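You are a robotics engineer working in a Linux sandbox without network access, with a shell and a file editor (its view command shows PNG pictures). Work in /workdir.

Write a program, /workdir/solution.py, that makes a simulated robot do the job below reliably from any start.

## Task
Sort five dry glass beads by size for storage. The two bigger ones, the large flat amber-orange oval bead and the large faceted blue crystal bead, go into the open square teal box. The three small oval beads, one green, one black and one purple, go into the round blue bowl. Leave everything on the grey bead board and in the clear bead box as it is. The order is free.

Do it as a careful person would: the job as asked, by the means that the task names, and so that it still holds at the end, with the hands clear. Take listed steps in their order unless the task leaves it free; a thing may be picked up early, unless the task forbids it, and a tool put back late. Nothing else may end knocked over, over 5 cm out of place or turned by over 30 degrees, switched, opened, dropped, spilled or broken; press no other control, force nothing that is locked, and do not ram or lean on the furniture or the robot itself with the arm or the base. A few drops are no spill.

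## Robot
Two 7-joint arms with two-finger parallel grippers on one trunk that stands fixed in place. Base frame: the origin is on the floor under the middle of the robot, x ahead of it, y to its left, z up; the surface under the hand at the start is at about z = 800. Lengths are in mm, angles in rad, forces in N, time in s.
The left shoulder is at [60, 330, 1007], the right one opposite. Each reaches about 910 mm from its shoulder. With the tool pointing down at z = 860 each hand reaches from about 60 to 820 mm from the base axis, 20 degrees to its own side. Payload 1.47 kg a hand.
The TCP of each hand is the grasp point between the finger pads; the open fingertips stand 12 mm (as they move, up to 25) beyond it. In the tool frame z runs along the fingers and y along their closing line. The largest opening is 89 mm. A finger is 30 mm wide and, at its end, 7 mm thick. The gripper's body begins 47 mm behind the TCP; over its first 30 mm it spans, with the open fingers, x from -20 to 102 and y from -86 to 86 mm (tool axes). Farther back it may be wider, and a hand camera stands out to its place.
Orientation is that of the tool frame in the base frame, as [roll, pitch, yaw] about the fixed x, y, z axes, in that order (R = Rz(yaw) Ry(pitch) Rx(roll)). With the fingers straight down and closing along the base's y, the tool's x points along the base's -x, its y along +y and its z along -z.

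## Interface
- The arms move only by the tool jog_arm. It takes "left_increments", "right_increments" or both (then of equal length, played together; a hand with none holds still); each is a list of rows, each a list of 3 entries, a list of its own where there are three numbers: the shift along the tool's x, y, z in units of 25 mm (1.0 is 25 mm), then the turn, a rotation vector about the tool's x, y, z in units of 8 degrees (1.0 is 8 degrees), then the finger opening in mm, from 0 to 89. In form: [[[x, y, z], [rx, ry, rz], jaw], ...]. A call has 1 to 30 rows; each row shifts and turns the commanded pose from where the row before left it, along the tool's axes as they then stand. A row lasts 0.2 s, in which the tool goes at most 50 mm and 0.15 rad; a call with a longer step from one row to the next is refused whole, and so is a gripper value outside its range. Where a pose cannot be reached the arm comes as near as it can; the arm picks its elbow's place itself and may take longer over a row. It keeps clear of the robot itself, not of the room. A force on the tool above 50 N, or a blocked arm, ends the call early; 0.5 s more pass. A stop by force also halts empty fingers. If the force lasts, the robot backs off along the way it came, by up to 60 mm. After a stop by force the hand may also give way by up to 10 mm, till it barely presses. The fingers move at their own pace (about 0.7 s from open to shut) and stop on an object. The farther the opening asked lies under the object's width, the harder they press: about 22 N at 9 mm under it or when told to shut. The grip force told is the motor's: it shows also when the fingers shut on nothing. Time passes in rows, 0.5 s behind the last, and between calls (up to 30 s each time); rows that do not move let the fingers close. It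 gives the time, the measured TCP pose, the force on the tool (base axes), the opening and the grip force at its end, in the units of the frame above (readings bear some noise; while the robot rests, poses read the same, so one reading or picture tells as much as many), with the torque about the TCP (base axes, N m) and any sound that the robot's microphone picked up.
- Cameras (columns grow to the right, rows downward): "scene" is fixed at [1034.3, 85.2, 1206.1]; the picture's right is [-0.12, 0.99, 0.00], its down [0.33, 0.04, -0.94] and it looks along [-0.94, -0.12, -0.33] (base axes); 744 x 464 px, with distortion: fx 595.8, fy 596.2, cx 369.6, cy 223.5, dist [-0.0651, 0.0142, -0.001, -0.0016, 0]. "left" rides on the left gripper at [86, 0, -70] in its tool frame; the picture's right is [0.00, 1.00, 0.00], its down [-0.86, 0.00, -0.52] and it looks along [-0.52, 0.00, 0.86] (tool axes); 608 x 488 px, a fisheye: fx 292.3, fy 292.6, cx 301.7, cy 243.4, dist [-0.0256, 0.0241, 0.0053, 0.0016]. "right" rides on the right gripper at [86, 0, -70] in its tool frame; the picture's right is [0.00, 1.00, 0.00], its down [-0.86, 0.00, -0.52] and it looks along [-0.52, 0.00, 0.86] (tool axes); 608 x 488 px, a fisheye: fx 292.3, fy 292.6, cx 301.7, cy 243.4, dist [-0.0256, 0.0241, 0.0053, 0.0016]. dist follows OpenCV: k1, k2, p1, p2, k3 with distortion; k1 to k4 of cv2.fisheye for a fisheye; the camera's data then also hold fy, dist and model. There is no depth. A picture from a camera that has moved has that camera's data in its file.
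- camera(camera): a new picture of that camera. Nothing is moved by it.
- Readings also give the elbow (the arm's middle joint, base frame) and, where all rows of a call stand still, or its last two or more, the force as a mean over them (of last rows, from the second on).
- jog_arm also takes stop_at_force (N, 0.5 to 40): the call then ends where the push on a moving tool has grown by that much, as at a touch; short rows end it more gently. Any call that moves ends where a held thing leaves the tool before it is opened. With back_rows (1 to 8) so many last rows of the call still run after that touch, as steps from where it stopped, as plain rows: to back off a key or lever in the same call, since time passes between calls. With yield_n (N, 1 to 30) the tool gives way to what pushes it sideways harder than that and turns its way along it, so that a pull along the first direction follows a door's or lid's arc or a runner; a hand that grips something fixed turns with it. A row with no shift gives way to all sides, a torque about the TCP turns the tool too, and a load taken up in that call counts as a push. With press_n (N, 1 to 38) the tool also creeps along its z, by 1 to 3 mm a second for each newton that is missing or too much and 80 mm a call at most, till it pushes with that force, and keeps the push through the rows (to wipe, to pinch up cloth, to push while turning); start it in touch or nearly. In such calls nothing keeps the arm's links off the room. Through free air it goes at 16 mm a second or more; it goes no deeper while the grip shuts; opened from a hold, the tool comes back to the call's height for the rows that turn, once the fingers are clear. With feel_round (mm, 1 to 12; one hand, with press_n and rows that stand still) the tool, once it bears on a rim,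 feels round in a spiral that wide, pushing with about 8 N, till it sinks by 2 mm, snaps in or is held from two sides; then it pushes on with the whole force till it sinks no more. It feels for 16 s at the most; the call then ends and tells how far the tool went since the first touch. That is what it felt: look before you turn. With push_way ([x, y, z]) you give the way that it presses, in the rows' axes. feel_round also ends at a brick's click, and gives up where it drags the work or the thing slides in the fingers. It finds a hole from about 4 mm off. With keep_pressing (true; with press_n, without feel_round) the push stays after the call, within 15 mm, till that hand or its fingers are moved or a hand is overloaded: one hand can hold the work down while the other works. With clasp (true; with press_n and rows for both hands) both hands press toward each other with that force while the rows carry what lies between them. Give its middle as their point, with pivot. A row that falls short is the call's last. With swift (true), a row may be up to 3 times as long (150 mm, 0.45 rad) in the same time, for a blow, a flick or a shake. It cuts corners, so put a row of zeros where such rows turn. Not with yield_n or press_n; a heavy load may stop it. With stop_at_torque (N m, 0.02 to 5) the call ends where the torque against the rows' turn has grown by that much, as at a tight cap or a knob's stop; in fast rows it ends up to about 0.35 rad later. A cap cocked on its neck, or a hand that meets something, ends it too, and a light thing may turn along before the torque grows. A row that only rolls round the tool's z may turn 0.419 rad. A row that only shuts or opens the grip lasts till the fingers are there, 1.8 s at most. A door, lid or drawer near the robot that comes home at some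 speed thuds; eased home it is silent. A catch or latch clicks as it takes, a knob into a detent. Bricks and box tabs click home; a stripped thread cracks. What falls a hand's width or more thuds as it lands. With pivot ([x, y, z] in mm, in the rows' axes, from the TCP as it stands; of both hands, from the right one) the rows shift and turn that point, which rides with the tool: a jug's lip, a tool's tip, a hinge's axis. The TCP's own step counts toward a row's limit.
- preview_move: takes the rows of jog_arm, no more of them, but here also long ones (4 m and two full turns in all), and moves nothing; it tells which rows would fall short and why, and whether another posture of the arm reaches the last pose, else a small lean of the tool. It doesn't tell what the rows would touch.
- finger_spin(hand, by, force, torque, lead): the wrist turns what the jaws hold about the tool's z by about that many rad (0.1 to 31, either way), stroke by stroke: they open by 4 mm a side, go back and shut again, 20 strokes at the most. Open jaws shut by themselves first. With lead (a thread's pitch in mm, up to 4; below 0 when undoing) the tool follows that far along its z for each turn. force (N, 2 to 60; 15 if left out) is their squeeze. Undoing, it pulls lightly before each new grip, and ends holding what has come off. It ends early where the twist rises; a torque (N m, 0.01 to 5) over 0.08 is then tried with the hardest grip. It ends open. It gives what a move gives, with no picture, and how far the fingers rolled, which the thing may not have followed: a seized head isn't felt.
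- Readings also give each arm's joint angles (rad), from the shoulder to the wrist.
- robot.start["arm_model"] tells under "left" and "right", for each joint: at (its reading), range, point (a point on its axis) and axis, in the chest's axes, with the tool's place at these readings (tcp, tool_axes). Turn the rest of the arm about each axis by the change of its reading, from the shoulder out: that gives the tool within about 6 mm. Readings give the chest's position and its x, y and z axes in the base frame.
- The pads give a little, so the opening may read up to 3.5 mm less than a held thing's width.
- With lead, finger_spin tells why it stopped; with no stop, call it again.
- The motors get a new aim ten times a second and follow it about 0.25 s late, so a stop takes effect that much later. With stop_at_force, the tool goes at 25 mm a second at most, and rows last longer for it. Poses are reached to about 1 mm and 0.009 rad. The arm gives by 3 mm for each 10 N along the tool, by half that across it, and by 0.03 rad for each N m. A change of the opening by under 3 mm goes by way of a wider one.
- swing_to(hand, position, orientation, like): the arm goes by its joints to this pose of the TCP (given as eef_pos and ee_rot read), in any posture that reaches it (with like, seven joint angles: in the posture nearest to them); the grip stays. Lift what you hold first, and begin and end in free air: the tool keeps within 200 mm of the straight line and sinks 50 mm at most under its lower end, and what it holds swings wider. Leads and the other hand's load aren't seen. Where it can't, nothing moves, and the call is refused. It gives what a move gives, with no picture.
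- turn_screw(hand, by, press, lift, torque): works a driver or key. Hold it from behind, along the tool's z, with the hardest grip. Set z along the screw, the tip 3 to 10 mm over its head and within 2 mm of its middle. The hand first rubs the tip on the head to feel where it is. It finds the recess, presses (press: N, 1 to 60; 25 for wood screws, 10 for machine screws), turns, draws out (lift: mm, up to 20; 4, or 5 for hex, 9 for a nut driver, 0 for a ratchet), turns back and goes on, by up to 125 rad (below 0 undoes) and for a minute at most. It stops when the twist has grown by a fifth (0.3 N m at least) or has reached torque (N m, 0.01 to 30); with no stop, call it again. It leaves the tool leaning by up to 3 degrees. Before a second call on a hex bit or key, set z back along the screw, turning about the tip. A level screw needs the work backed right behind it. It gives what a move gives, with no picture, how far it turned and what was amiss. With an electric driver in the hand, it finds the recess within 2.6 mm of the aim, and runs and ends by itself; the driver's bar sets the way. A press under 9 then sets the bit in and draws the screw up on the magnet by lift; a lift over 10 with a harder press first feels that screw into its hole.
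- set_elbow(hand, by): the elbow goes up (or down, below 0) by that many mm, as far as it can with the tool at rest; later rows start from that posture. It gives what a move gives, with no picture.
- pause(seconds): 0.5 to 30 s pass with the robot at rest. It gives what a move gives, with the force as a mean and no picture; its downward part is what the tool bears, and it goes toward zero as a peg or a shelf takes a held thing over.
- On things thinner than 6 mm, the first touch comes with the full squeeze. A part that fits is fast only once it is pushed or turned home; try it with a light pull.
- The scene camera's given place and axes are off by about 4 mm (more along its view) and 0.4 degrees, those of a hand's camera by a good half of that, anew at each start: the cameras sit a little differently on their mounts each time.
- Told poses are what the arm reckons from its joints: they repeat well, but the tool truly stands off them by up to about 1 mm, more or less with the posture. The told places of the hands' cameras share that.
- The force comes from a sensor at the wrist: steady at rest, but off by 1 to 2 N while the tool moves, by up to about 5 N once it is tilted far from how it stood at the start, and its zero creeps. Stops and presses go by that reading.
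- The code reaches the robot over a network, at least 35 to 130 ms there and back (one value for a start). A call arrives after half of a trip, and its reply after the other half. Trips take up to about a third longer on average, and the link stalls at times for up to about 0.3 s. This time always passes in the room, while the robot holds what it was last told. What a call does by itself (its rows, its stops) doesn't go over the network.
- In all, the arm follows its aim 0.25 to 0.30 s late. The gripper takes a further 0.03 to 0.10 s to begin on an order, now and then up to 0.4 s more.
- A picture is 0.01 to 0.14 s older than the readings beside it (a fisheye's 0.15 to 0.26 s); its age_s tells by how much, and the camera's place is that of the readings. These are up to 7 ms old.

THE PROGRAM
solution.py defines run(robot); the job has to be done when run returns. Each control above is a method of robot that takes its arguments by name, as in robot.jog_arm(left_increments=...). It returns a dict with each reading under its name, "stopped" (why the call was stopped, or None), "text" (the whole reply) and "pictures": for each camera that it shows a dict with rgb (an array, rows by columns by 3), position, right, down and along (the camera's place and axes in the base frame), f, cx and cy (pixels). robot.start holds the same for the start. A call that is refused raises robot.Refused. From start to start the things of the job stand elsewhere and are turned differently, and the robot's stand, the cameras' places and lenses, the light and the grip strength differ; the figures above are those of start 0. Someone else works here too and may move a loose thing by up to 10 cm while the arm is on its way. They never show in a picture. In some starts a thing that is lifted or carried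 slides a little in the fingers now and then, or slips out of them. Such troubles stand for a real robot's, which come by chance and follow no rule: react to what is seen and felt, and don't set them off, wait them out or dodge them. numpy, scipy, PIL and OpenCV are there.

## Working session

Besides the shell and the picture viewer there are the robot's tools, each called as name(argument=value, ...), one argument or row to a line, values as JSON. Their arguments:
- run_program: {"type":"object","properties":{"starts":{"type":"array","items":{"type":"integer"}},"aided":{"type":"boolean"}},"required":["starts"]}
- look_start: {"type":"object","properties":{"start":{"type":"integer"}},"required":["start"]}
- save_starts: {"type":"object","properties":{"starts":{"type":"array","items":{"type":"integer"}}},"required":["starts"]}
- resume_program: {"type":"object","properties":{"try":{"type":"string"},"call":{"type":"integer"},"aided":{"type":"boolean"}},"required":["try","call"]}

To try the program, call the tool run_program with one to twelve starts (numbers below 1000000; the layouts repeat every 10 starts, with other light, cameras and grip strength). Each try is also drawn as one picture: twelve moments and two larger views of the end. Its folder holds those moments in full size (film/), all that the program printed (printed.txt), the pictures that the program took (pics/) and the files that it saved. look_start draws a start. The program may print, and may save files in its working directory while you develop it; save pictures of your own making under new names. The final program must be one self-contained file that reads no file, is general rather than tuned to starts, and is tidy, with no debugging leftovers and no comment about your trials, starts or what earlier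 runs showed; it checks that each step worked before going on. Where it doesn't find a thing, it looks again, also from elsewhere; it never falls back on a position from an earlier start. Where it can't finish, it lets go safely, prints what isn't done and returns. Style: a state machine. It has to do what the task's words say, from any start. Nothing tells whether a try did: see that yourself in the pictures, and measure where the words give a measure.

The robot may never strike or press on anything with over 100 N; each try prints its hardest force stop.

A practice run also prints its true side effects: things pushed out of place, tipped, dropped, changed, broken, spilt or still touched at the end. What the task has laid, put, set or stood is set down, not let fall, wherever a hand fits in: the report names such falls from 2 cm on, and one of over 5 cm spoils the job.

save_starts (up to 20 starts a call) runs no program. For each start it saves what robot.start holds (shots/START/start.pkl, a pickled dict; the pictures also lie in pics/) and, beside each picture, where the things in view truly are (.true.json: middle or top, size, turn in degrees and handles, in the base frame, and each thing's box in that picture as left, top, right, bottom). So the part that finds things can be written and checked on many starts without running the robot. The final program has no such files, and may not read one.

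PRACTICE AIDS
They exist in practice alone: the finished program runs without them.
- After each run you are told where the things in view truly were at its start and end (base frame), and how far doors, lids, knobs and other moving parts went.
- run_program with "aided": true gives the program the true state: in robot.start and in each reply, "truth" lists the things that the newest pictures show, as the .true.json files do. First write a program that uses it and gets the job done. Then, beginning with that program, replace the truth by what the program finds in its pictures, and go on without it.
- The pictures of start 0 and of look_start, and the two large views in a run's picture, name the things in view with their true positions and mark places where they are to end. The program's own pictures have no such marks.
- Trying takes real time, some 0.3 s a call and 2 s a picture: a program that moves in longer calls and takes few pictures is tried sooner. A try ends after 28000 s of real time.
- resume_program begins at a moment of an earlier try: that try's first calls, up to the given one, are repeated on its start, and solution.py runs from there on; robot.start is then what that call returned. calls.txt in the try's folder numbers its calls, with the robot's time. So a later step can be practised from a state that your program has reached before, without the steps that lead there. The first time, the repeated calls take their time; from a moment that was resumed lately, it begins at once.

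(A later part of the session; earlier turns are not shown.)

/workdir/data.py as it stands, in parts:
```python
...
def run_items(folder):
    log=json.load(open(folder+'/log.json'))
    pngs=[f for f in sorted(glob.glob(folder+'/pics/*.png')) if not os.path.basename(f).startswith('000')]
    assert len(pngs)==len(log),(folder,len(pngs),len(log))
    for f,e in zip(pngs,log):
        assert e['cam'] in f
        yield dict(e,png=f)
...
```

```bash
cd /workdir && sed -n 420,760p core.py
```

```text
    CELL = 2.0

    def __init__(self):
        self.bare = np.zeros(lattice(AREA_HALF, self.CELL).shape[:2], bool)
        self.around = np.zeros(self.bare.shape)

    def add(self, view):
        self.bare |= bare_table(view.plan(AREA_MIDDLE, AREA_HALF, 0.0, self.CELL))
        self.around = mean_over(self.bare, np.ones(self.bare.shape), ring(0, 24 / self.CELL))[0]

    def _at(self, values, xy):
        index = np.round((xy - AREA_MIDDLE + AREA_HALF) / self.CELL).astype(int)
        return values[tuple(np.moveaxis(np.clip(index, 0, np.subtract(values.shape, 1)), -1, 0))]

    def is_bare(self, xy):
        return self._at(self.bare, xy)

    def share_around(self, xy):
        return self._at(self.around, xy)


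class MountErrors:
    """Estimates how each hand camera sits on its mount from things that were seen from several poses."""
    PRIOR = np.tile([2.5, 2.5, 4.0, 0.005, 0.005, 0.005], 2)
    SLOT = {"left": slice(0, 6), "right": slice(6, 12)}

    def __init__(self):
        self.errors = np.zeros(12)
        self.tracks = []
        self.current = {}

    def of(self, hand):
        return self.errors[self.SLOT[hand]].copy()

    def forget(self, name):
        self.current.pop(name, None)

    def add(self, hand, view, name, xy, height):
        ray = np.append(xy - view.position[:2], height - view.altitude)
        onto_plane = np.column_stack([np.eye(2), view.slant(xy, height)])
        effect = np.zeros((2, 12))
        effect[:, self.SLOT[hand]] = onto_plane @ np.vstack([view.axes, np.cross(view.axes, ray)]).T
        raw = xy - effect[:, self.SLOT[hand]] @ view.mount_error
        track = self.current.get(name)
        if not track or distance(raw + effect @ self.errors, track[-1][0] + track[-1][1] @ self.errors) > 14:
            track = self.current[name] = []
            self.tracks.append(track)
        track.append((raw, effect, 0.7 + view.grain(xy)))

    def solve(self):
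        tracks = [[np.array(column) for column in zip(*track)] for track in self.tracks if len(track) > 1]
        for _ in range(4):
            normal, pull = np.diag(self.PRIOR ** -2), np.zeros(12)
            for raw, effect, noise in tracks:
                places = raw + effect @ self.errors
                weight = 1 / (noise ** 2 + distance(places, np.median(places, axis=0)) ** 2 / 2)
                raw, effect = (m - np.average(m, axis=0, weights=weight) for m in (raw, effect))
                normal += np.einsum("n,nki,nkj->ij", weight, effect, effect)
                pull -= np.einsum("n,nki,nk->i", weight, effect, raw)
            self.errors = np.linalg.solve(normal, pull)


class World:
    """What is known of the table. `fresh` names the things that the newest picture showed."""

    def __init__(self):
        self.vessels, self.beads, self.fresh = {}, {}, set()
        self.handled = set()  # the kinds that have been picked up; only these can be in a vessel
        self.ground = Ground()
        self.mounts = MountErrors()

    def take_in(self, hand, picture, opening, wanted):
        """Brings the vessels and the wanted kinds of beads up to date from a picture."""
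        view = View(picture, opening, self.mounts.of(hand))
        self.fresh = set()
        self.ground.add(view)
        for vessel in (find_bowl(view), find_box(view)):
            before = self.vessels.get(vessel.name)
            if vessel.score > (0.5 if before and distance(vessel.xy, before.xy) < 12 else 0.75):
                self._note_vessel(vessel)
                self.mounts.add(hand, view, vessel.name, vessel.xy, RIM[vessel.name])
        seen = beads_on_table(view, self.vessels.values(), self.ground)
        for vessel in self.vessels.values():
            if vessel.name in self.fresh and view.grain(vessel.xy) < 1.6:
                seen += beads_in(view, vessel, self.handled)
        for kind in KINDS:
            bead = self._pick(kind, [b for b in seen if b.kind is kind], kind in wanted)
            if bead:
                self.beads[kind.name] = bead
                self.fresh.add(kind.name)
                if bead.place == "table":
                    self.mounts.add(hand, view, kind.name, bead.xy, kind.height / 2)
        self.mounts.solve()

    def _note_vessel(self, vessel):
        before = self.vessels.get(vessel.name)
        for bead in self.beads.values():
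            if before and bead.place == vessel.name:
                bead.xy = bead.xy + vessel.xy - before.xy
        self.vessels[vessel.name] = vessel
        self.fresh.add(vessel.name)

    def _pick(self, kind, candidates, wanted):
        """A bead is taken to be where it was; it is accepted elsewhere only if it is being looked for."""
        before = self.beads.get(kind.name)
        if before:
            reach = 15 if before.place == "table" else 60
            same = [b for b in candidates if b.place == before.place and distance(b.xy, before.xy) < reach]
            if same:
                return max(same, key=lambda b: b.score - distance(b.xy, before.xy) / 100)
        sure = [b for b in candidates if wanted and b.score > 0.55]
        return max(sure, key=lambda b: b.score + 0.2 * (b.place == "table"), default=None)

    def forget(self, name):
        self.beads.pop(name, None)
        self.mounts.forget(name)

    def relief(self, xy, without):
        """Height of whatever stands at these places, leaving out one kind of bead."""
        height = np.zeros(xy.shape[:-1])
        for vessel in self.vessels.values():
            height = np.maximum(height, vessel.relief(xy))
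        for bead in self.beads.values():
            if bead.kind is not without:
                top = FLOOR[bead.place] + bead.kind.height + 1
                height = np.maximum(height, top * (distance(xy, bead.xy) < bead.kind.length / 2))
        return height

    def rest_height(self, xy, heading, opening, margin, without):
        """How low the fingertips can go at these places, with the fingers taken wider by a margin."""
        points, lift = finger_underside(opening, margin)
        return (self.relief(xy[..., None, :] + points @ turn(heading).T, without) - lift).max(axis=-1)


# ---------------------------------------------------------------- the arms

class Arm:
    """One arm with its fingers pointing down. At heading 0 its camera looks along the base's x."""

    def __init__(self, robot, hand):
        self.robot, self.hand = robot, hand
        self.side = 1 if hand == "left" else -1
        self.reply = robot.start
        self.jaw = OPEN
        self.usual_joints = None
        self.crossing = self.fell_short = False

    def _reading(self, name):
        return self.reply[f"{self.hand}_{name}"]

    @property
    def xy(self):
        return np.array(self._reading("eef_pos")[:2], float)

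    @property
    def z(self):
        return float(self._reading("eef_pos")[2])

    @property
    def opening(self):
        return float(self._reading("gripper_width"))

    @property
    def rotation(self):
        return Rotation.from_euler("xyz", self._reading("ee_rot"))

    @property
    def heading(self):
        """Counted in whole turns as the last joint is wound, so that no move runs it into its stop."""
        back = self.rotation.apply((-1.0, 0.0, 0.0))
        heading = math.atan2(back[1], back[0])
        wound = self.side * (self._reading("joint angles")[6] + 2.8)
        return heading + math.tau * round((wound - heading) / math.tau)

    @property
    def headings(self):
        """Half a turn of headings that the wrist reaches with ease."""
        return self.side * np.radians(np.arange(-5, 185, 5))

    def move(self, xy=None, z=None, heading=None, jaw=None, step=35.0, **options):
        """Goes straight to a pose in rows of at most `step`; returns False if it was stopped."""
        start, first = np.append(self.xy, self.z), self.heading
        shift = np.append(self.xy if xy is None else xy, self.z if z is None else z) - start
        swing = 0.0 if heading is None else heading - first
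        self.jaw = self.jaw if jaw is None else float(jaw)
        count = max(1, math.ceil(np.linalg.norm(shift) / step), math.ceil(abs(swing) / 0.125))
        rows, before = [], self.rotation
        for i in range(1, count + 1):
            after = Rotation.from_euler("xyz", (math.pi, 0.0, math.pi + first + swing * i / count))
            rows.append([(before.inv().apply(shift / count) / 25).tolist(),
                         (np.degrees((before.inv() * after).as_rotvec()) / 8).tolist(), self.jaw])
            before = after
        return self._jog(rows, **options)

    def _jog(self, rows, **options):
        for i in range(0, len(rows), 30):
            self.reply = self.robot.jog_arm(**{f"{self.hand}_increments": rows[i:i + 30]}, **options)
            if self.reply["stopped"]:
                return False
        return True

    def grip(self, jaw):
        self.jaw = float(np.clip(jaw, 0.0, OPEN))
        self._jog([[[0, 0, 0], [0, 0, 0], self.jaw]] * 3)

    def nip(self):
        """Shuts in small steps until the fingers press lightly, so that a thin wire cannot dig into a pad."""
        self.grip(min(self.opening, 29.0))
        for _ in range(12):
            if self.opening < 5 or self.holds() and self.opening > self.jaw + 2.4:
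                break
            self.grip(self.opening - 3.4)

    def holds(self):
        return self._reading("gripper_force") > 1.5 and self.opening > max(self.jaw, 5)

    def lower(self, z):
        """Sinks slowly toward z; returns True if it touched something on the way."""
        if self.z > z + 16 and not self.move(z=z + 14, step=4.0, stop_at_force=TOUCH_FORCE):
            return True
        return not self.move(z=z, step=1.5, stop_at_force=TOUCH_FORCE)

    def travel(self, xy, z, heading, jaw=None, step=35.0):
        """Rises clear of the vessels, then goes to a pose; returns True if it got there."""
        if self.z < CARRY_Z - 3:
            self.move(z=CARRY_Z, step=12.0)
        for _ in range(2):
            if not self.move(xy, z, heading, jaw, step):
                return False
            if distance(self.xy, xy) < 3 and abs(self.z - z) < 3 and abs(self.heading - heading) < 0.05:
                return True
        self.fell_short = True
        return False

    def overreach(self, xy):
        """How far a place lies beyond the line at which, in the usual posture, the first joint meets its stop."""
        return -self.side * xy[1] - 120 + max(xy[0] - 400, 0) ** 2 / 500

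    def go_to_lookout(self):
        self.travel((420.0, 190.0 * self.side), SURVEY_Z, 0.0, OPEN)
        self.usual_joints = self.usual_joints or list(self._reading("joint angles"))

    def take_posture(self, crossing):
        """Swings the shoulder over to its twin posture, which reaches far across the middle, or back."""
        self.go_to_lookout()
        first, second, third, *rest = self.usual_joints
        self.crossing, self.fell_short = crossing, False
        self.reply = self.robot.swing_to(
            hand=self.hand, position=self._reading("eef_pos"), orientation=self._reading("ee_rot"),
            like=[first - math.pi, -second, third + math.pi, *rest] if crossing else self.usual_joints)

    def park(self):
        place = (380.0, 400.0 * self.side)
        if distance(self.xy, place) > 10:
            self.travel(place, SURVEY_Z, 0.5 * self.side, OPEN)


# ---------------------------------------------------------------- planning

@dataclass
class Spot:
    """Where the fingers go down: their opening there, and the height that the tips are to reach."""
    xy: np.ndarray
    heading: float
    opening: float
    height: float


def plan_grasp(world, arm, bead, failed):
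    """Across the bead's narrow side where there is room, else turned, shifted or less open.

    It keeps away from the headings in `failed`.
    """
    kind, floor = bead.kind, FLOOR[bead.place]
    best_heading = bead.angle + (1.0 if kind.wired else 0.0)  # squeezed from the sides, a hoop flips up
    shifts = np.array([0.0, -4.0, 4.0, -8.0, 8.0])
    options = []
    for opening, tightness in ((max(kind.width + 18, 2 * kind.radius + 10), 0.0), (max(kind.length + 8, 1.7 * kind.radius), 4.0)):
        tips, lift = finger_underside(opening, 3.0)
        tips = tips[(lift == 0) & (np.abs(tips[:, 1]) > opening / 2)]
        for heading in arm.headings:
            places = bead.xy + shifts[:, None] * ahead(heading)
            cost = tightness + np.abs(shifts) / 3 + 0.6 * abs(heading - arm.heading) + 0.3 * abs(heading)
            cost += 6 * math.sin(heading - best_heading) ** 2 + sum(8 * math.cos(heading - h) ** 16 for h in failed)
            for margin, weight in ((0.0, 3.0), (3.0, 0.6), (7.0, 0.2)):
                cost += weight * np.clip(world.rest_height(places, heading, opening, margin, kind) - floor, 0, 15)
            if bead.place == "table":
                cost += 12 * (~world.ground.is_bare(places[:, None] + tips @ turn(heading).T)).mean(axis=1)
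            options.append((cost.min(), Spot(places[cost.argmin()], heading, opening, floor)))
    return min(options, key=lambda option: option[0])[1]


def plan_set_down(world, arm, kind):
    """The spot where the bead gets lowest, clear of the walls and of other beads, with room left for more."""
    vessel, opening = world.vessels[kind.goal], arm.opening + 6
    others = [b for b in world.beads.values() if b.place == vessel.name and b.kind is not kind]
    more_to_come = len(others) + 1 < sum(k.goal == kind.goal for k in KINDS)
    if vessel.name == "box":
        headings = [h for h in vessel.angle + np.arange(-4, 4) * math.pi / 2 if -0.1 < h * arm.side < 3.2]
        offsets = lattice((16, 4), 2.0).reshape(-1, 2)
    else:
        headings = [arm.heading] + list(arm.headings[1::6])
        offsets = lattice((15, 15), 3.0).reshape(-1, 2)
    options = []
    for heading in headings:
        places = vessel.xy + offsets @ turn(heading).T
        floor = vessel.relief(places)
        rests = [np.maximum(world.rest_height(places, heading, opening, m, kind), floor) for m in (0.0, 2.0, 5.0)]
        cost = sum(w * (rest - floor) for w, rest in zip((0.5, 0.5, 0.2), rests)) + 1.5 * abs(heading - arm.heading)
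        for other in others:
            cost += 2 * np.maximum((kind.length + other.kind.length) / 2 + 4 - distance(places, other.xy), 0)
        if vessel.name == "box":
            cost += 0.5 * np.abs(offsets[:, 1]) + np.maximum(np.abs(offsets[:, 0]) + kind.radius + 6 - BOX_HALF, 0)
        if more_to_come:
            cost += 1.2 * np.maximum(14 - np.linalg.norm(offsets, axis=1), 0)
        best = cost.argmin()
        options.append((cost[best], Spot(places[best], heading, opening, max(rests[0][best], floor[best] + 1) + 0.5)))
    return min(options, key=lambda option: option[0])[1]


def plan_push(world, vessel, bead):
    """The direction in which a vessel gets clear of a bead, with bare table ahead of it and behind it."""
    def worth(way):
        gap = replace(vessel, xy=vessel.xy + PUSH * way).gap(bead.xy)
        bare = world.ground.share_around(vessel.xy + np.outer((1, -1), way) * (vessel.half + 25))
        return min(gap, 20) + bare @ (12, 6)

    count = 4 if vessel.name == "box" else 24
    return max((ahead(vessel.angle + math.tau * i / count) for i in range(count)), key=worth)


def plan_route(world, start, end, goal):
    """A waypoint that keeps a carried bead over bare table: off the board, the edge and the other vessel."""
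    waypoints = (start + end) / 2 + lattice((140, 140), 20.0).reshape(-1, 2)
    cost = np.zeros(len(waypoints))
    for point in (start, end):
        path = point + np.linspace(0, 1, 40)[:, None, None] * (waypoints - point)
        risk = 1 - world.ground.share_around(path)
        for vessel in world.vessels.values():
            risk = np.where(vessel.spread(path) < 1.4, float(vessel.name != goal), risk)
        cost += distance(waypoints, point) * (1 + 4 * risk.mean(axis=0))
```

```bash
cd /workdir && sed -n 760,1100p core.py; cat inject.py; cat devtail.py
```

```text
        cost += distance(waypoints, point) * (1 + 4 * risk.mean(axis=0))
    return waypoints[np.argmin(cost + 0.01 * distance(waypoints, (start + end) / 2))]


# ---------------------------------------------------------------- the state machine

class State(Enum):
    SURVEY = auto()
    CHOOSE = auto()
    SEARCH = auto()
    AIM = auto()
    MAKE_ROOM = auto()
    GRASP = auto()
    CARRY = auto()
    LINE_UP = auto()
    SET_DOWN = auto()
    CHECK = auto()
    PUT_BACK = auto()
    VERIFY = auto()
    FINISH = auto()
    DONE = auto()


class Sorter:
    """Each state is the method of its name, which returns the next state."""

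    def __init__(self, robot):
        self.robot = robot
        self.world = World()
        self.arms = (Arm(robot, "right"), Arm(robot, "left"))
        self.kind = None            # the bead in work
        self.spot = None            # where the fingers go down next
        self.picked_at = None
        self.last_trace = None      # where the bead in work was last seen or held
        self.table_z = TABLE        # as last felt
        self.misses = []            # the spots at which a grasp came to nothing
        self.blocked = 0            # set-downs of this bead that met something early
        self.tries, self.pushes = Counter(), Counter()
        self.stored = set()
        self.verifications = 0

    def run(self):
        state, refusals = State.SURVEY, 0
        while state is not State.DONE:
            try:
                state = getattr(self, state.name.lower())()
            except self.robot.Refused as reason:
                print(f"The robot refused a call: {reason}")
                refusals += 1
                if refusals > 4:
                    break
                state = State.PUT_BACK if self.arm.holds() else State.CHOOSE if refusals < 3 else State.FINISH
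        for kind in KINDS:
            if kind not in self.stored:
                print(f"Not done: the {kind.name} bead was not seen in the {kind.goal}.")
        if len(self.stored) == len(KINDS):
            print("Done: the three small beads are in the bowl and the two big ones in the box.")

    # ---- helpers

    def look(self, arm):
        wanted = [k for k in KINDS if k not in self.stored and (k.name not in self.world.beads or k is self.kind)]
        if arm.holds():
            wanted = [k for k in wanted if k is not self.kind]
        picture = self.robot.camera(camera=arm.hand)["pictures"][arm.hand]
        self.world.take_in(arm.hand, picture, arm.opening, wanted)

    def use_arm_for(self, *places):
        """Takes the arm and the posture that reach these places, and gets the other arm out of the way."""
        def overreach(arm):
            return max(arm.overreach(place) for place in places)

        if overreach(self.arm) > -30:
            self.arm = min(self.arms, key=overreach)
        for other in self.arms:
            if other is not self.arm:
                other.park()
        crossing = overreach(self.arm) > -25 or self.arm.fell_short and not self.arm.crossing
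        if crossing != self.arm.crossing or self.arm.fell_short:
            self.arm.take_posture(crossing)

    def look_at(self, xy, z, heading):
        """Looks with the camera a little short of a place, so that the fingers do not hide it."""
        self.arm.travel(xy + 26 * ahead(heading), z, heading, OPEN)
        self.look(self.arm)

    def look_into(self, name, kinds):
        """Looks into a vessel, from up to three sides, and returns those of the beads that show in it."""
        shown = set()
        sides = sorted(self.arm.side * np.radians([10, 90, 170]), key=lambda h: abs(h - self.arm.heading))
        for heading in [self.arm.heading] + sides[1:]:
            self.look_at(self.world.vessels[name].xy, HOVER_Z, heading)
            shown |= {k for k in kinds if k.name in self.world.fresh and self.world.beads[k.name].place == name}
            if len(shown) == len(kinds):
                break
        return shown

    def failed_headings(self, bead):
        return [spot.heading for spot in self.misses if distance(spot.xy, bead.xy) < 14]

    def crowding(self):
        """The vessel that stands close by the bead in work and may still be pushed away, if there is one."""
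        bead = self.world.beads[self.kind.name]
        close = [v for v in self.world.vessels.values() if v.gap(bead.xy) < 25 and self.pushes[v.name] < MAX_PUSHES]
        return min(close, key=lambda v: v.gap(bead.xy), default=None) if bead.place == "table" else None

    def lost(self):
        """The bead is not where it was thought to be."""
        bead = self.world.beads.get(self.kind.name)
        self.last_trace = bead.xy if bead else self.arm.xy
        self.world.forget(self.kind.name)
        return State.CHOOSE

    # ---- states

    def survey(self):
        """Each hand looks over its side of the table from two places."""
        for arm in self.arms:
            arm.go_to_lookout()
        for arm in self.arms:
            self.look(arm)
            arm.travel((560.0, 150.0 * arm.side), SURVEY_Z, 0.0, OPEN)
            self.look(arm)
        return State.CHOOSE

    def choose(self):
        waiting = [k for k in KINDS if k not in self.stored and self.tries[k] < MAX_TRIES]
        if not waiting:
            return State.VERIFY
        if self.kind not in waiting:
            self.kind, self.last_trace = waiting[0], None
        bead, vessel = self.world.beads.get(self.kind.name), self.world.vessels.get(self.kind.goal)
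        if not (bead and vessel):
            return State.SEARCH
        self.tries[self.kind] += 1
        self.use_arm_for(bead.xy, vessel.xy)
        return State.CHECK if bead.place == self.kind.goal else State.AIM

    def search(self):
        """Looks round the bead's last trace, then round the vessels, then over the whole table."""
        world = self.world
        trace = AREA_MIDDLE if self.last_trace is None else self.last_trace
        views = [] if self.last_trace is None else [(trace, SEARCH_Z, 10), (trace, SURVEY_Z, 100)]
        lookouts = np.array([(370.0, 0.0), (540.0, 0.0), (420.0, -270.0), (420.0, 270.0)])
        views += [(xy, SURVEY_Z, 0) for xy in sorted(lookouts, key=lambda xy: distance(xy, trace))]
        views += [(v.xy, SEARCH_Z, side) for v in world.vessels.values() for side in (10, 90, 170)]
        views += [(np.array([x, y]), SEARCH_Z, 10) for y in (-380, -200, 0, 200, 380) for x in (330.0, 470.0, 610.0)]
        for xy, z, side in views:
            self.use_arm_for(xy)
            self.look_at(xy, z, self.arm.side * math.radians(side))
            if self.kind.name in world.beads and self.kind.goal in world.vessels:
                return State.CHOOSE
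        self.tries[self.kind] = MAX_TRIES
        return State.CHOOSE

    def aim(self):
        """Closes in on the bead until two near looks in a row show it at rest in the same place."""
        arm, world, name = self.arm, self.world, self.kind.name
        for attempt in range(6):
            before = world.beads[name]
            spot = plan_grasp(world, arm, before, self.failed_headings(before))
            near = attempt > 0 and distance(arm.xy, spot.xy) < 25
            if not arm.travel(spot.xy, CARRY_Z if near else HOVER_Z, spot.heading, spot.opening):
                return State.CHOOSE
            self.look(arm)
            if name not in world.fresh:
                return self.lost()
            bead = world.beads[name]
            if bead.place == self.kind.goal:
                return State.CHECK
            if near and distance(bead.xy, before.xy) < 4:
                failed = self.failed_headings(bead)
                self.spot = spot = plan_grasp(world, arm, bead, failed)
                hemmed_in = world.rest_height(spot.xy, spot.heading, spot.opening, 1.5, self.kind) > 3
                return State.MAKE_ROOM if (hemmed_in or len(failed) > 1) and self.crowding() else State.GRASP
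        return State.CHOOSE

    def make_room(self):
        """Slides a vessel a little away from the bead, with the edges of both fingers against its top."""
        arm, vessel = self.arm, self.crowding()
        way = plan_push(self.world, vessel, self.world.beads[self.kind.name])
        start = vessel.xy - way * (vessel.half + 23)
        heading = math.atan2(way[1], way[0]) % (math.pi * arm.side)
        self.pushes[vessel.name] += 1
        if arm.travel(start, CARRY_Z, heading, 30.0):
            if not arm.lower(self.table_z + RIM[vessel.name] - 10 + fingertip(30.0)):
                arm.move(start + way * (PUSH + 9), step=3.0, stop_at_force=2 * TOUCH_FORCE)
                arm.move(arm.xy - 6 * way, step=3.0)
        self.world.mounts.forget(vessel.name)
        self.look_at(vessel.xy, HOVER_Z, heading)
        self.misses.clear()
        return State.CHOOSE

    def grasp(self):
        """Feels for the surface beside the bead, shuts just above it and lifts."""
        arm, spot = self.arm, self.spot
        if not arm.travel(spot.xy, CARRY_Z, spot.heading, spot.opening):
            return State.CHOOSE
        expected = self.table_z + spot.height + fingertip(spot.opening)
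        self.misses.append(spot)
        arm.lower(expected - 5)
        if arm.z > expected + 2 + self.tries[self.kind]:
            return State.CHOOSE
        if spot.height == 0 and abs(arm.z - expected) < 2.5:
            self.table_z = arm.z - fingertip(spot.opening)
        arm.move(z=arm.z + 0.9 + fingertip(18.0) - fingertip(spot.opening))
        if self.kind.wired:
            arm.nip()
        else:
            arm.grip(0)
        if not (arm.holds() and arm.opening < 2 * self.kind.radius + 4):
            arm.grip(spot.opening)
            return State.CHOOSE
        self.picked_at, self.blocked = self.misses.pop(), 0
        self.world.handled.add(self.kind)
        self.world.forget(self.kind.name)
        arm.move(z=CARRY_Z, step=10.0)
        return State.CARRY if arm.holds() else self.lost()

    def carry(self):
        """Takes the bead to its vessel, just over the height of the rims."""
        arm, world = self.arm, self.world
        heading = plan_set_down(world, arm, self.kind).heading
        end = world.vessels[self.kind.goal].xy + 20 * ahead(heading)
        waypoint = plan_route(world, arm.xy, end, self.kind.goal)
        for xy, facing in ((waypoint, (arm.heading + heading) / 2), (end, heading)):
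            arm.travel(xy, CARRY_Z, facing, step=20.0)
            if not arm.holds():
                return self.lost()
        return State.LINE_UP

    def line_up(self):
        """Closes in on a spot in the vessel until two looks in a row show the vessel in the same place."""
        arm, world, goal = self.arm, self.world, self.kind.goal
        around = [(50, 0), (120, 0), (-40, 0), (40, 110), (40, -110)]
        before = None
        for _ in range(12):
            self.look(arm)
            vessel = world.vessels[goal]
            if goal in world.fresh:
                self.spot = plan_set_down(world, arm, self.kind)
                xy, heading = self.spot.xy, self.spot.heading
                settled = before is not None and distance(vessel.xy, before) < 4
                before = vessel.xy
            elif around:
                xy, heading = vessel.xy + turn(arm.heading) @ around.pop(0), arm.heading
                settled, before = False, None
            else:
                break
            arrived = arm.travel(xy, CARRY_Z, heading, step=20.0)
            if not arm.holds():
                return self.lost()
            if settled and arrived:
                return State.SET_DOWN
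        world.vessels.pop(goal)
        return State.PUT_BACK

    def set_down(self):
        """Lowers the bead to the vessel's floor and lets go, unless the hand meets something well above it."""
        arm = self.arm
        z = self.table_z + self.spot.height + fingertip(arm.opening)
        arm.lower(z)
        if arm.holds() and arm.z > z + 8:
            self.blocked += 1
            arm.move(z=CARRY_Z, step=10.0)
            if not arm.holds():
                return self.lost()
            return State.LINE_UP if self.blocked < 4 else State.PUT_BACK
        arm.grip(self.spot.opening)
        arm.move(z=CARRY_Z + 8, step=10.0)
        self.world.mounts.forget(self.kind.goal)
        self.world.beads[self.kind.name] = Bead(self.kind, self.spot.xy, self.spot.heading, self.kind.goal, 0.0)
        return State.CHECK

    def check(self):
        if not self.look_into(self.kind.goal, [self.kind]):
            return State.CHOOSE if self.kind.name in self.world.fresh else self.lost()
        self.stored.add(self.kind)
        return State.CHOOSE

    def put_back(self):
        """Sets the held bead down where it was picked up."""
        arm, spot = self.arm, self.picked_at
        arm.travel(spot.xy, CARRY_Z, spot.heading, step=20.0)
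        if arm.holds():
            arm.lower(self.table_z + spot.height + fingertip(arm.opening))
        arm.grip(spot.opening)
        arm.move(z=CARRY_Z, step=10.0)
        return self.lost()

    def verify(self):
        """Looks into both vessels once more; a bead that no longer shows there is taken up again."""
        self.verifications += 1
        self.kind, complete = None, True
        for name in ("box", "bowl"):
            kinds = [k for k in self.stored if k.goal == name]
            if kinds and name in self.world.vessels:
                self.use_arm_for(self.world.vessels[name].xy)
                for kind in set(kinds) - self.look_into(name, kinds):
                    self.stored.remove(kind)
                    self.world.forget(kind.name)
                    complete = False
        return State.FINISH if complete or self.verifications > 2 else State.CHOOSE

    def finish(self):
        for arm in self.arms:
            arm.park()
        return State.DONE


def run(robot):
    Sorter(robot).run()

# ======== development: lets beads fall at random moments, and narrows the usual reach
_rng = np.random.default_rng(); _drops = Counter(); _plain = Arm._jog; _S = []
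def _jog(self, rows, **options):
    kind = _S[0].kind
    moving = np.abs(rows[0][0][:2]).max() > 0.05
    if self.holds() and moving and not options and _drops[kind] < 2 and _rng.random() < 0.45:
        _drops[kind] += 1
        k = int(_rng.integers(0, len(rows)))
        rows = [[r[0], r[1], r[2] if i < k else self.opening + 10] for i, r in enumerate(rows[:k + 2])]
        _plain(self, rows); _plain(self, [[[0, 0, 0], [0, 0, 0], self.jaw]] * 3)
        self.robot.say('  DROPPED', kind.name)
        return False
    return _plain(self, rows, **options)
Arm._jog = _jog
_init = Sorter.__init__
def _init2(self, robot): _init(self, robot); _S.append(self)
Sorter.__init__ = _init2
_over = Arm.overreach
Arm.overreach = lambda self, xy: _over(self, xy) + 35


# ======== development wrapper
import json as _json, traceback as _tb
_JOB = ('faceted crystal bead', 'gift box', 'flat oval glass bead', 'oval bead', 'bead bowl')
class _Spy:
    def __init__(s, robot):
        s._r = robot; s.start = robot.start; s.Refused = robot.Refused; s.log = []; s.f = open('trace.txt', 'w'); s.state = ''; s.last = robot.start; s.n = 0
    def say(s, *a): print(*a, file=s.f, flush=True)
    def jog_arm(s, **kw):
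        h = 'left' if 'left_increments' in kw else 'right'
        s.n += 1
        s.last = L = s._r.jog_arm(**kw)
        ex = {k: v for k, v in L.items() if not k.startswith(('left', 'right', 'chest', 'stopped')) and k not in ('t', 'text', 'truth', 'pictures')}
        s.say(f'  {s.n} {h[0]} t={L["t"]}', L[h + '_eef_pos'], 'yaw', L[h + '_ee_rot'][2], 'w', L[h + '_gripper_width'], 'g', L[h + '_gripper_force'], 'q', ' '.join('%.1f' % v for v in L[h + '_joint angles']), 'F', L[h + '_ft_force'][2], (L['stopped'] or '')[:100].replace('the force on the tool changed by as much as was asked', 'TOUCH'), ex or '')
        return L
    def swing_to(s, **kw):
        s.n += 1; h = kw['hand']; s.last = L = s._r.swing_to(**kw)
        s.say(f'  {s.n} SWING {h[0]} t={L["t"]}', L[h + '_eef_pos'], L[h + '_ee_rot'], L[h + '_joint angles'], L[h + '_elbow'], L['stopped'])
        return L
    def camera(s, camera):
        s.n += 1
        r = s._r.camera(camera=camera)
        s.log.append(dict(tag=s.state, cam=camera, truth=[t for t in r.get('truth', []) if t['name'] in _JOB], jaw=s.last[camera + '_gripper_width'], t=s.last['t']))
        return r
_NAME = {'green': 'oval bead', 'black': 'oval bead', 'purple': 'oval bead', 'amber': 'flat oval glass bead', 'crystal': 'faceted crystal bead', 'bowl': 'bead bowl', 'box': 'gift box'}
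def run(robot):
    spy = _Spy(robot); S = Sorter(spy); seq = []
    def wrap(name):
        f = getattr(S, name)
        def g():
            spy.state = name; seq.append(name + (':' + S.kind.name[:2] if name == 'aim' else ''))
            spy.say('STATE', name, S.kind and S.kind.name, S.arm.hand, S.spot if name in ('grasp', 'set_down') else '')
            return f()
        setattr(S, name, g)
    for st in State:
        if st is not State.DONE: wrap(st.name.lower())
    look = S.look
    def look2(arm):
        look(arm); out = []
        for n in sorted(S.world.fresh):
            o = S.world.vessels.get(n) or S.world.beads[n]
            e = [distance(o.xy, t['centre'][:2]) for t in spy.log[-1]['truth'] if t['name'] == _NAME[n]]
            out.append(f'{n}{"@" + o.place if hasattr(o, "place") else ""}({o.xy[0]:.0f},{o.xy[1]:.0f}) s{o.score:.2f}' + (f' e{min(e):.1f}' if e else ''))
        spy.say(f'  {spy.n} LOOK', arm.hand[0], '; '.join(out))
    S.look = look2
    try:
        S.run()
    except Exception:
        spy.say(_tb.format_exc()); raise
    finally:
        spy.say('mounts', np.round(S.world.mounts.errors * np.tile([1, 1, 1, 57, 57, 57], 2), 2))
        spy.say('SEQ', ' '.join(seq).replace('grasp carry line_up set_down check choose', 'OK'))
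        _json.dump(spy.log, open('log.json', 'w'))
```

```bash
cd /workdir && cat data.py replay.py eval_box.py showbox.py mont.py; ls runs/011_start25/pics | head -30; for s in 20 22 23 26; do grep SEQ runs/011_start$s/trace.txt; done; grep -h -o 'box([0-9,-]*) s[0-9.]* e[0-9][0-9][0-9.]*' runs/0{05,07,10,11}_*/trace.txt | awk '{e=substr($3,2); if (e+0>15) print}' | sort -k2 | tail -30
```

```text
import json,glob,pickle,os
import numpy as np, cv2
JOB=('faceted crystal bead','gift box','flat oval glass bead','oval bead','bead bowl')
def load_pic(png):
    p=json.load(open(png[:-4]+'.json'))
    for k in ('position','right','down','along','dist'): p[k]=np.array(p[k],float)
    p['rgb']=cv2.imread(png)[...,::-1].copy()
    return p
def run_items(folder):
    log=json.load(open(folder+'/log.json'))
    pngs=[f for f in sorted(glob.glob(folder+'/pics/*.png')) if not os.path.basename(f).startswith('000')]
    assert len(pngs)==len(log),(folder,len(pngs),len(log))
    for f,e in zip(pngs,log):
        assert e['cam'] in f
        yield dict(e,png=f)
def shot_items(cams=('left','right')):
    for d in sorted(glob.glob('shots/*'),key=lambda s:int(s.split('/')[1])):
        T={}
        for c in ('scene','left','right'):
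            for t in json.load(open(f'{d}/pics/000_{c}.true.json'))['things']:
                if t['name'] in JOB: T[(t['name'],tuple(t['centre']))]=t
        for c in cams:
            yield dict(tag='start',cam=c,truth=list(T.values()),jaw=89,png=f'{d}/pics/000_{c}.png')
def all_runs(pat='runs/*'):
    for f in sorted(glob.glob(pat)):
        if os.path.exists(f+'/log.json'):
            yield from run_items(f)
# replays logged picture sequences through World and compares with truth
import sys,time,glob
from data import *; from core import *
NAME={'green':'oval bead','black':'oval bead','purple':'oval bead','amber':'flat oval glass bead','crystal':'faceted crystal bead','bowl':'bead bowl','box':'gift box'}
for f in sorted(glob.glob(sys.argv[1])):
    W=World(); E={}; t0=time.time(); n=0
    for it in run_items(f):
        W.take_in(it['cam'],load_pic(it['png']),it['jaw'],[k for k in KINDS if k.name not in W.beads or any(t['name']==NAME[k.name] for t in it['truth'])] if it['tag'] not in('lifted','over') else []); n+=1
        for nme in W.fresh:
            o=W.vessels.get(nme) or W.beads[nme]
            e=min([distance(o.xy,t['centre'][:2]) for t in it['truth'] if t['name']==NAME[nme]]+[99])
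            if e>10 and e!=99 or (e==99 and nme in W.beads and o.place=='table'): print('   big',it['png'][-13:],it['tag'],nme,getattr(o,'place',''),o.xy.round(),round(o.score,2),round(e,1))
            elif nme!='crystal' and e<99: E.setdefault(it['tag'],[]).append(e)
    print(f,round((time.time()-t0)/n,2),'s',np.round(W.mounts.errors*np.tile([1,1,1,57,57,57],2),1),{k:np.percentile(v,[50,100]).round(1).tolist() for k,v in E.items()})
import sys,time,pickle
from multiprocessing import Pool
from data import *; import core; from core import *
cv2.setNumThreads(1)
def job(it):
    p=load_pic(it['png']); v=View(p,it["jaw"],np.zeros(6)); out=[]
    for name,f in (('gift box',find_box),):
        r=f(v); T=[t for t in it['truth'] if t['name']==name]
        e=distance(r.xy,T[0]['centre'][:2]) if T else 999
        out.append((name,it['png'],it['tag'],it['jaw'],e,r.score,float(v.grain(r.xy)),v.altitude,r.xy))
    return out
if __name__=='__main__':
    items=list(shot_items())+list(all_runs(sys.argv[1]))
    with Pool() as P: R=sum(P.map(job,items,8),[])
    pickle.dump(R,open('evalbox.pkl','wb'))
    for name in ('gift box',):
        print(name)
        for lo,hi in ((0,.6),(.6,.8),(.8,1.1),(1.1,1.5),(1.5,2),(2,9)):
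            g=np.array([r[4:6] for r in R if r[0]==name and lo<=r[6]<hi]).reshape(-1,2); ok=g[:,0]<11
            print(' grain',lo,hi,'n',len(g),'ok',ok.sum(),np.percentile(g[ok,1],[0,10,25,50,90]).round(2) if ok.any() else '','bad',np.sort(g[~ok,1])[::-1][:8].round(2))
        print('  worst',[(r[1][5:],r[2],round(r[4]),round(r[5],2)) for r in sorted(R,key=lambda r:-r[5]) if r[4]>=11 and r[0]==name][:8])
import sys,json
from data import *; from core import *
def item(png):
    f=os.path.dirname(os.path.dirname(png))
    if png.startswith('shots'): return [i for i in shot_items() if i['png']==png][0]
    return [i for i in run_items(f) if i['png']==png][0]
def draw(im,v,box,col):
    c=np.array([[1,1],[1,-1],[-1,-1],[-1,1],[1,1]])*BOX_HALF
    pts=np.concatenate([np.linspace(a,b,12) for a,b in zip(c,c[1:])])@turn(box.angle).T+box.xy
    rays=np.column_stack([pts-v.position[:2],np.full(len(pts),RIM['box']-v.altitude)])
    for u,w in zip(*v._pixels(rays@v.axes.T)): cv2.circle(im,(int(u),int(w)),1,col,-1)
if __name__=='__main__':
    ims=[]
    for n in sys.argv[1:]:
        png=n if n.startswith('shots') else 'runs/'+n
        it=item(png); p=load_pic(png); v=View(p,it['jaw'],np.zeros(6)); b=find_box(v)
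        im=p['rgb'][...,::-1].copy(); im[v.unhidden==0]=im[v.unhidden==0]//2+np.uint8([0,0,60])
        draw(im,v,b,(0,0,255)); cv2.putText(im,f'{n} {b.score:.2f}',(5,20),0,0.5,(255,0,255),1); ims.append(im)
    while len(ims)%3: ims.append(ims[0]*0)
    cv2.imwrite('view/m1.png',np.vstack([np.hstack(ims[i:i+3]) for i in range(0,len(ims),3)]))
import sys,cv2,numpy as np
# mont.py out cols files...
out,cols,fs=sys.argv[1],int(sys.argv[2]),sys.argv[3:]
ims=[cv2.imread(f) for f in fs]
for im,f in zip(ims,fs): cv2.putText(im,f.split('/')[-1],(5,20),0,0.6,(0,0,255),2)
while len(ims)%cols: ims.append(np.zeros_like(ims[0]))
cv2.imwrite(out,np.vstack([np.hstack(ims[i:i+cols]) for i in range(0,len(ims),cols)]))
000_left.json
000_left.png
000_right.json
000_right.png
000_scene.json
000_scene.png
003_right.json
003_right.png
006_right.json
006_right.png
007_left.json
007_left.png
010_left.json
010_left.png
014_right.json
014_right.png
016_right.json
016_right.png
029_right.json
029_right.png
031_right.json
031_right.png
034_right.json
034_right.png
036_right.json
036_right.png
039_right.json
039_right.png
043_left.json
043_left.png
SEQ survey choose aim:gr OK aim:bl grasp carry choose search choose aim:bl grasp carry choose search choose aim:bl OK aim:pu grasp carry line_up choose search choose check choose aim:am grasp carry line_up choose search choose check choose aim:cr grasp carry line_up choose search choose check choose verify finish
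SEQ survey choose aim:gr OK aim:bl grasp carry choose search choose aim:bl grasp carry choose search choose aim:bl OK aim:pu grasp carry choose search choose aim:pu OK aim:am grasp carry choose search choose aim:am grasp carry choose search choose aim:am OK aim:cr OK verify finish
SEQ survey choose aim:gr grasp carry choose search choose aim:gr make_room choose aim:gr make_room choose aim:gr grasp carry choose search choose check choose aim:bl grasp carry choose search choose aim:bl grasp carry line_up choose search choose aim:bl choose search choose check choose aim:pu grasp carry line_up choose search choose check choose aim:am OK aim:cr OK verify finish
SEQ survey choose aim:gr grasp carry choose search choose aim:gr grasp carry choose search choose aim:gr OK aim:bl grasp carry line_up choose search choose check choose aim:pu grasp carry line_up choose search choose check choose aim:am grasp carry choose search choose aim:am grasp carry choose search choose aim:am OK aim:cr grasp carry choose search choose aim:cr OK verify finish
box(671,-30) s0.57 e273.8
box(670,-34) s0.60 e275.2
box(672,-23) s0.67 e271.8
box(676,-30) s0.67 e277.8
box(672,-32) s0.70 e276.1
box(678,-35) s0.71 e282.0
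box(412,-39) s0.74 e150.3
box(674,-29) s0.77 e276.1
box(582,60) s0.78 e159.4
box(581,60) s0.79 e158.5
box(675,-25) s0.81 e275.6
box(673,-23) s0.84 e272.2
box(674,-34) s0.87 e278.2
```

View /workdir/runs/011_start25/film.png

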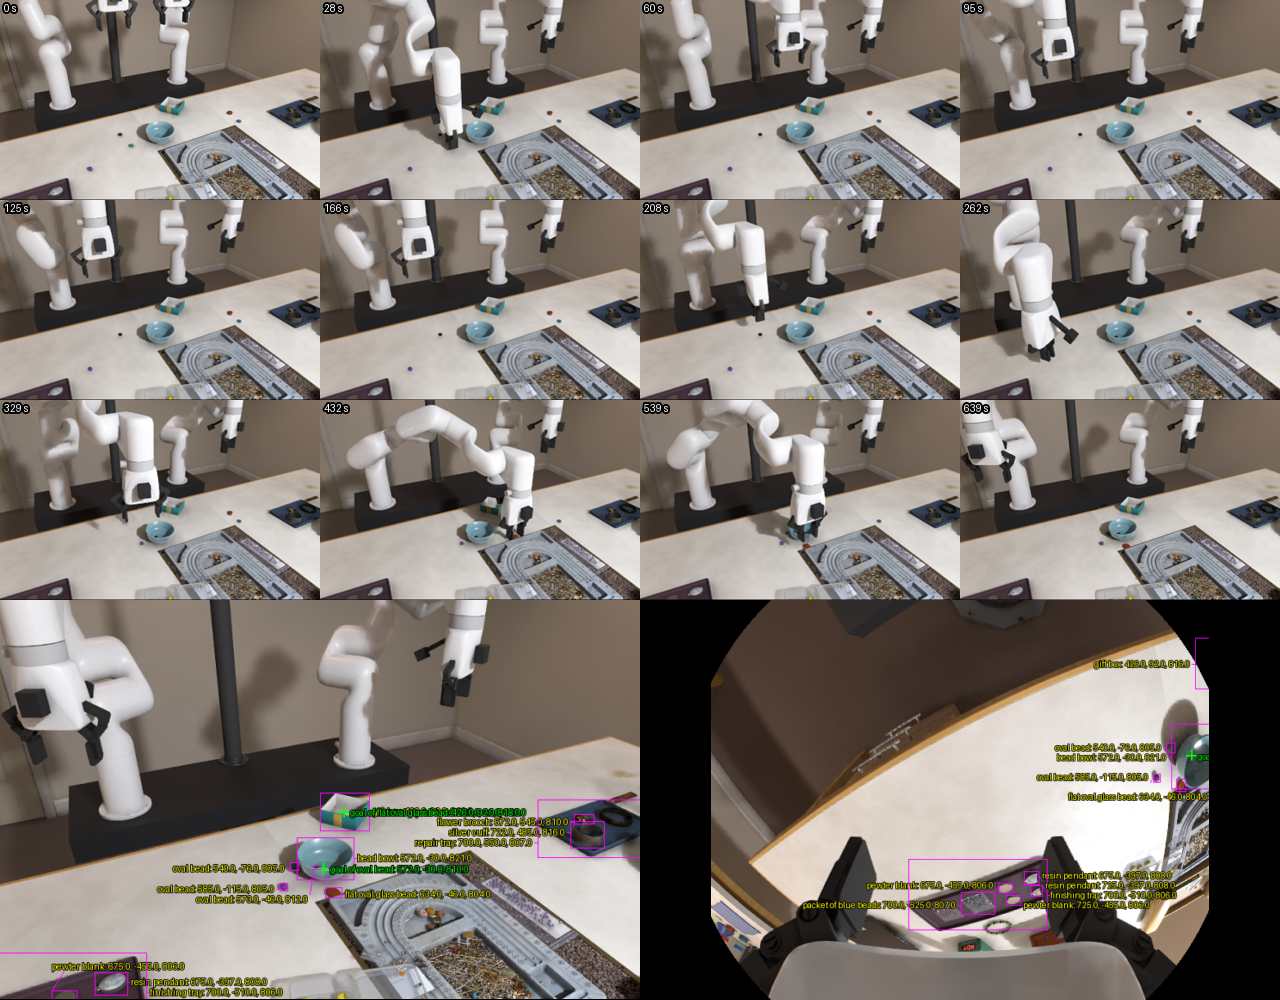

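```bash
cd /workdir && cat > looks.py <<'E'
# maps call numbers of a trace to picture files
import sys,re
from data import *
def looks(folder):
    nums=[int(l.split()[0]) for l in open(folder+'/trace.txt') if ' LOOK ' in l]
    return dict(zip(nums,run_items(folder)))
if __name__=='__main__':
    L=looks(sys.argv[1]); print(' '.join(L[int(n)]['png'] for n in sys.argv[2:]))
E
python showbox.py $(python looks.py runs/011_start25 11 156 245 | sed 's/runs\///g'); python mont.py view/m2.png 3 $(python looks.py runs/011_start25 23 29 41 58 64 70)
```

```text
(no output)
```

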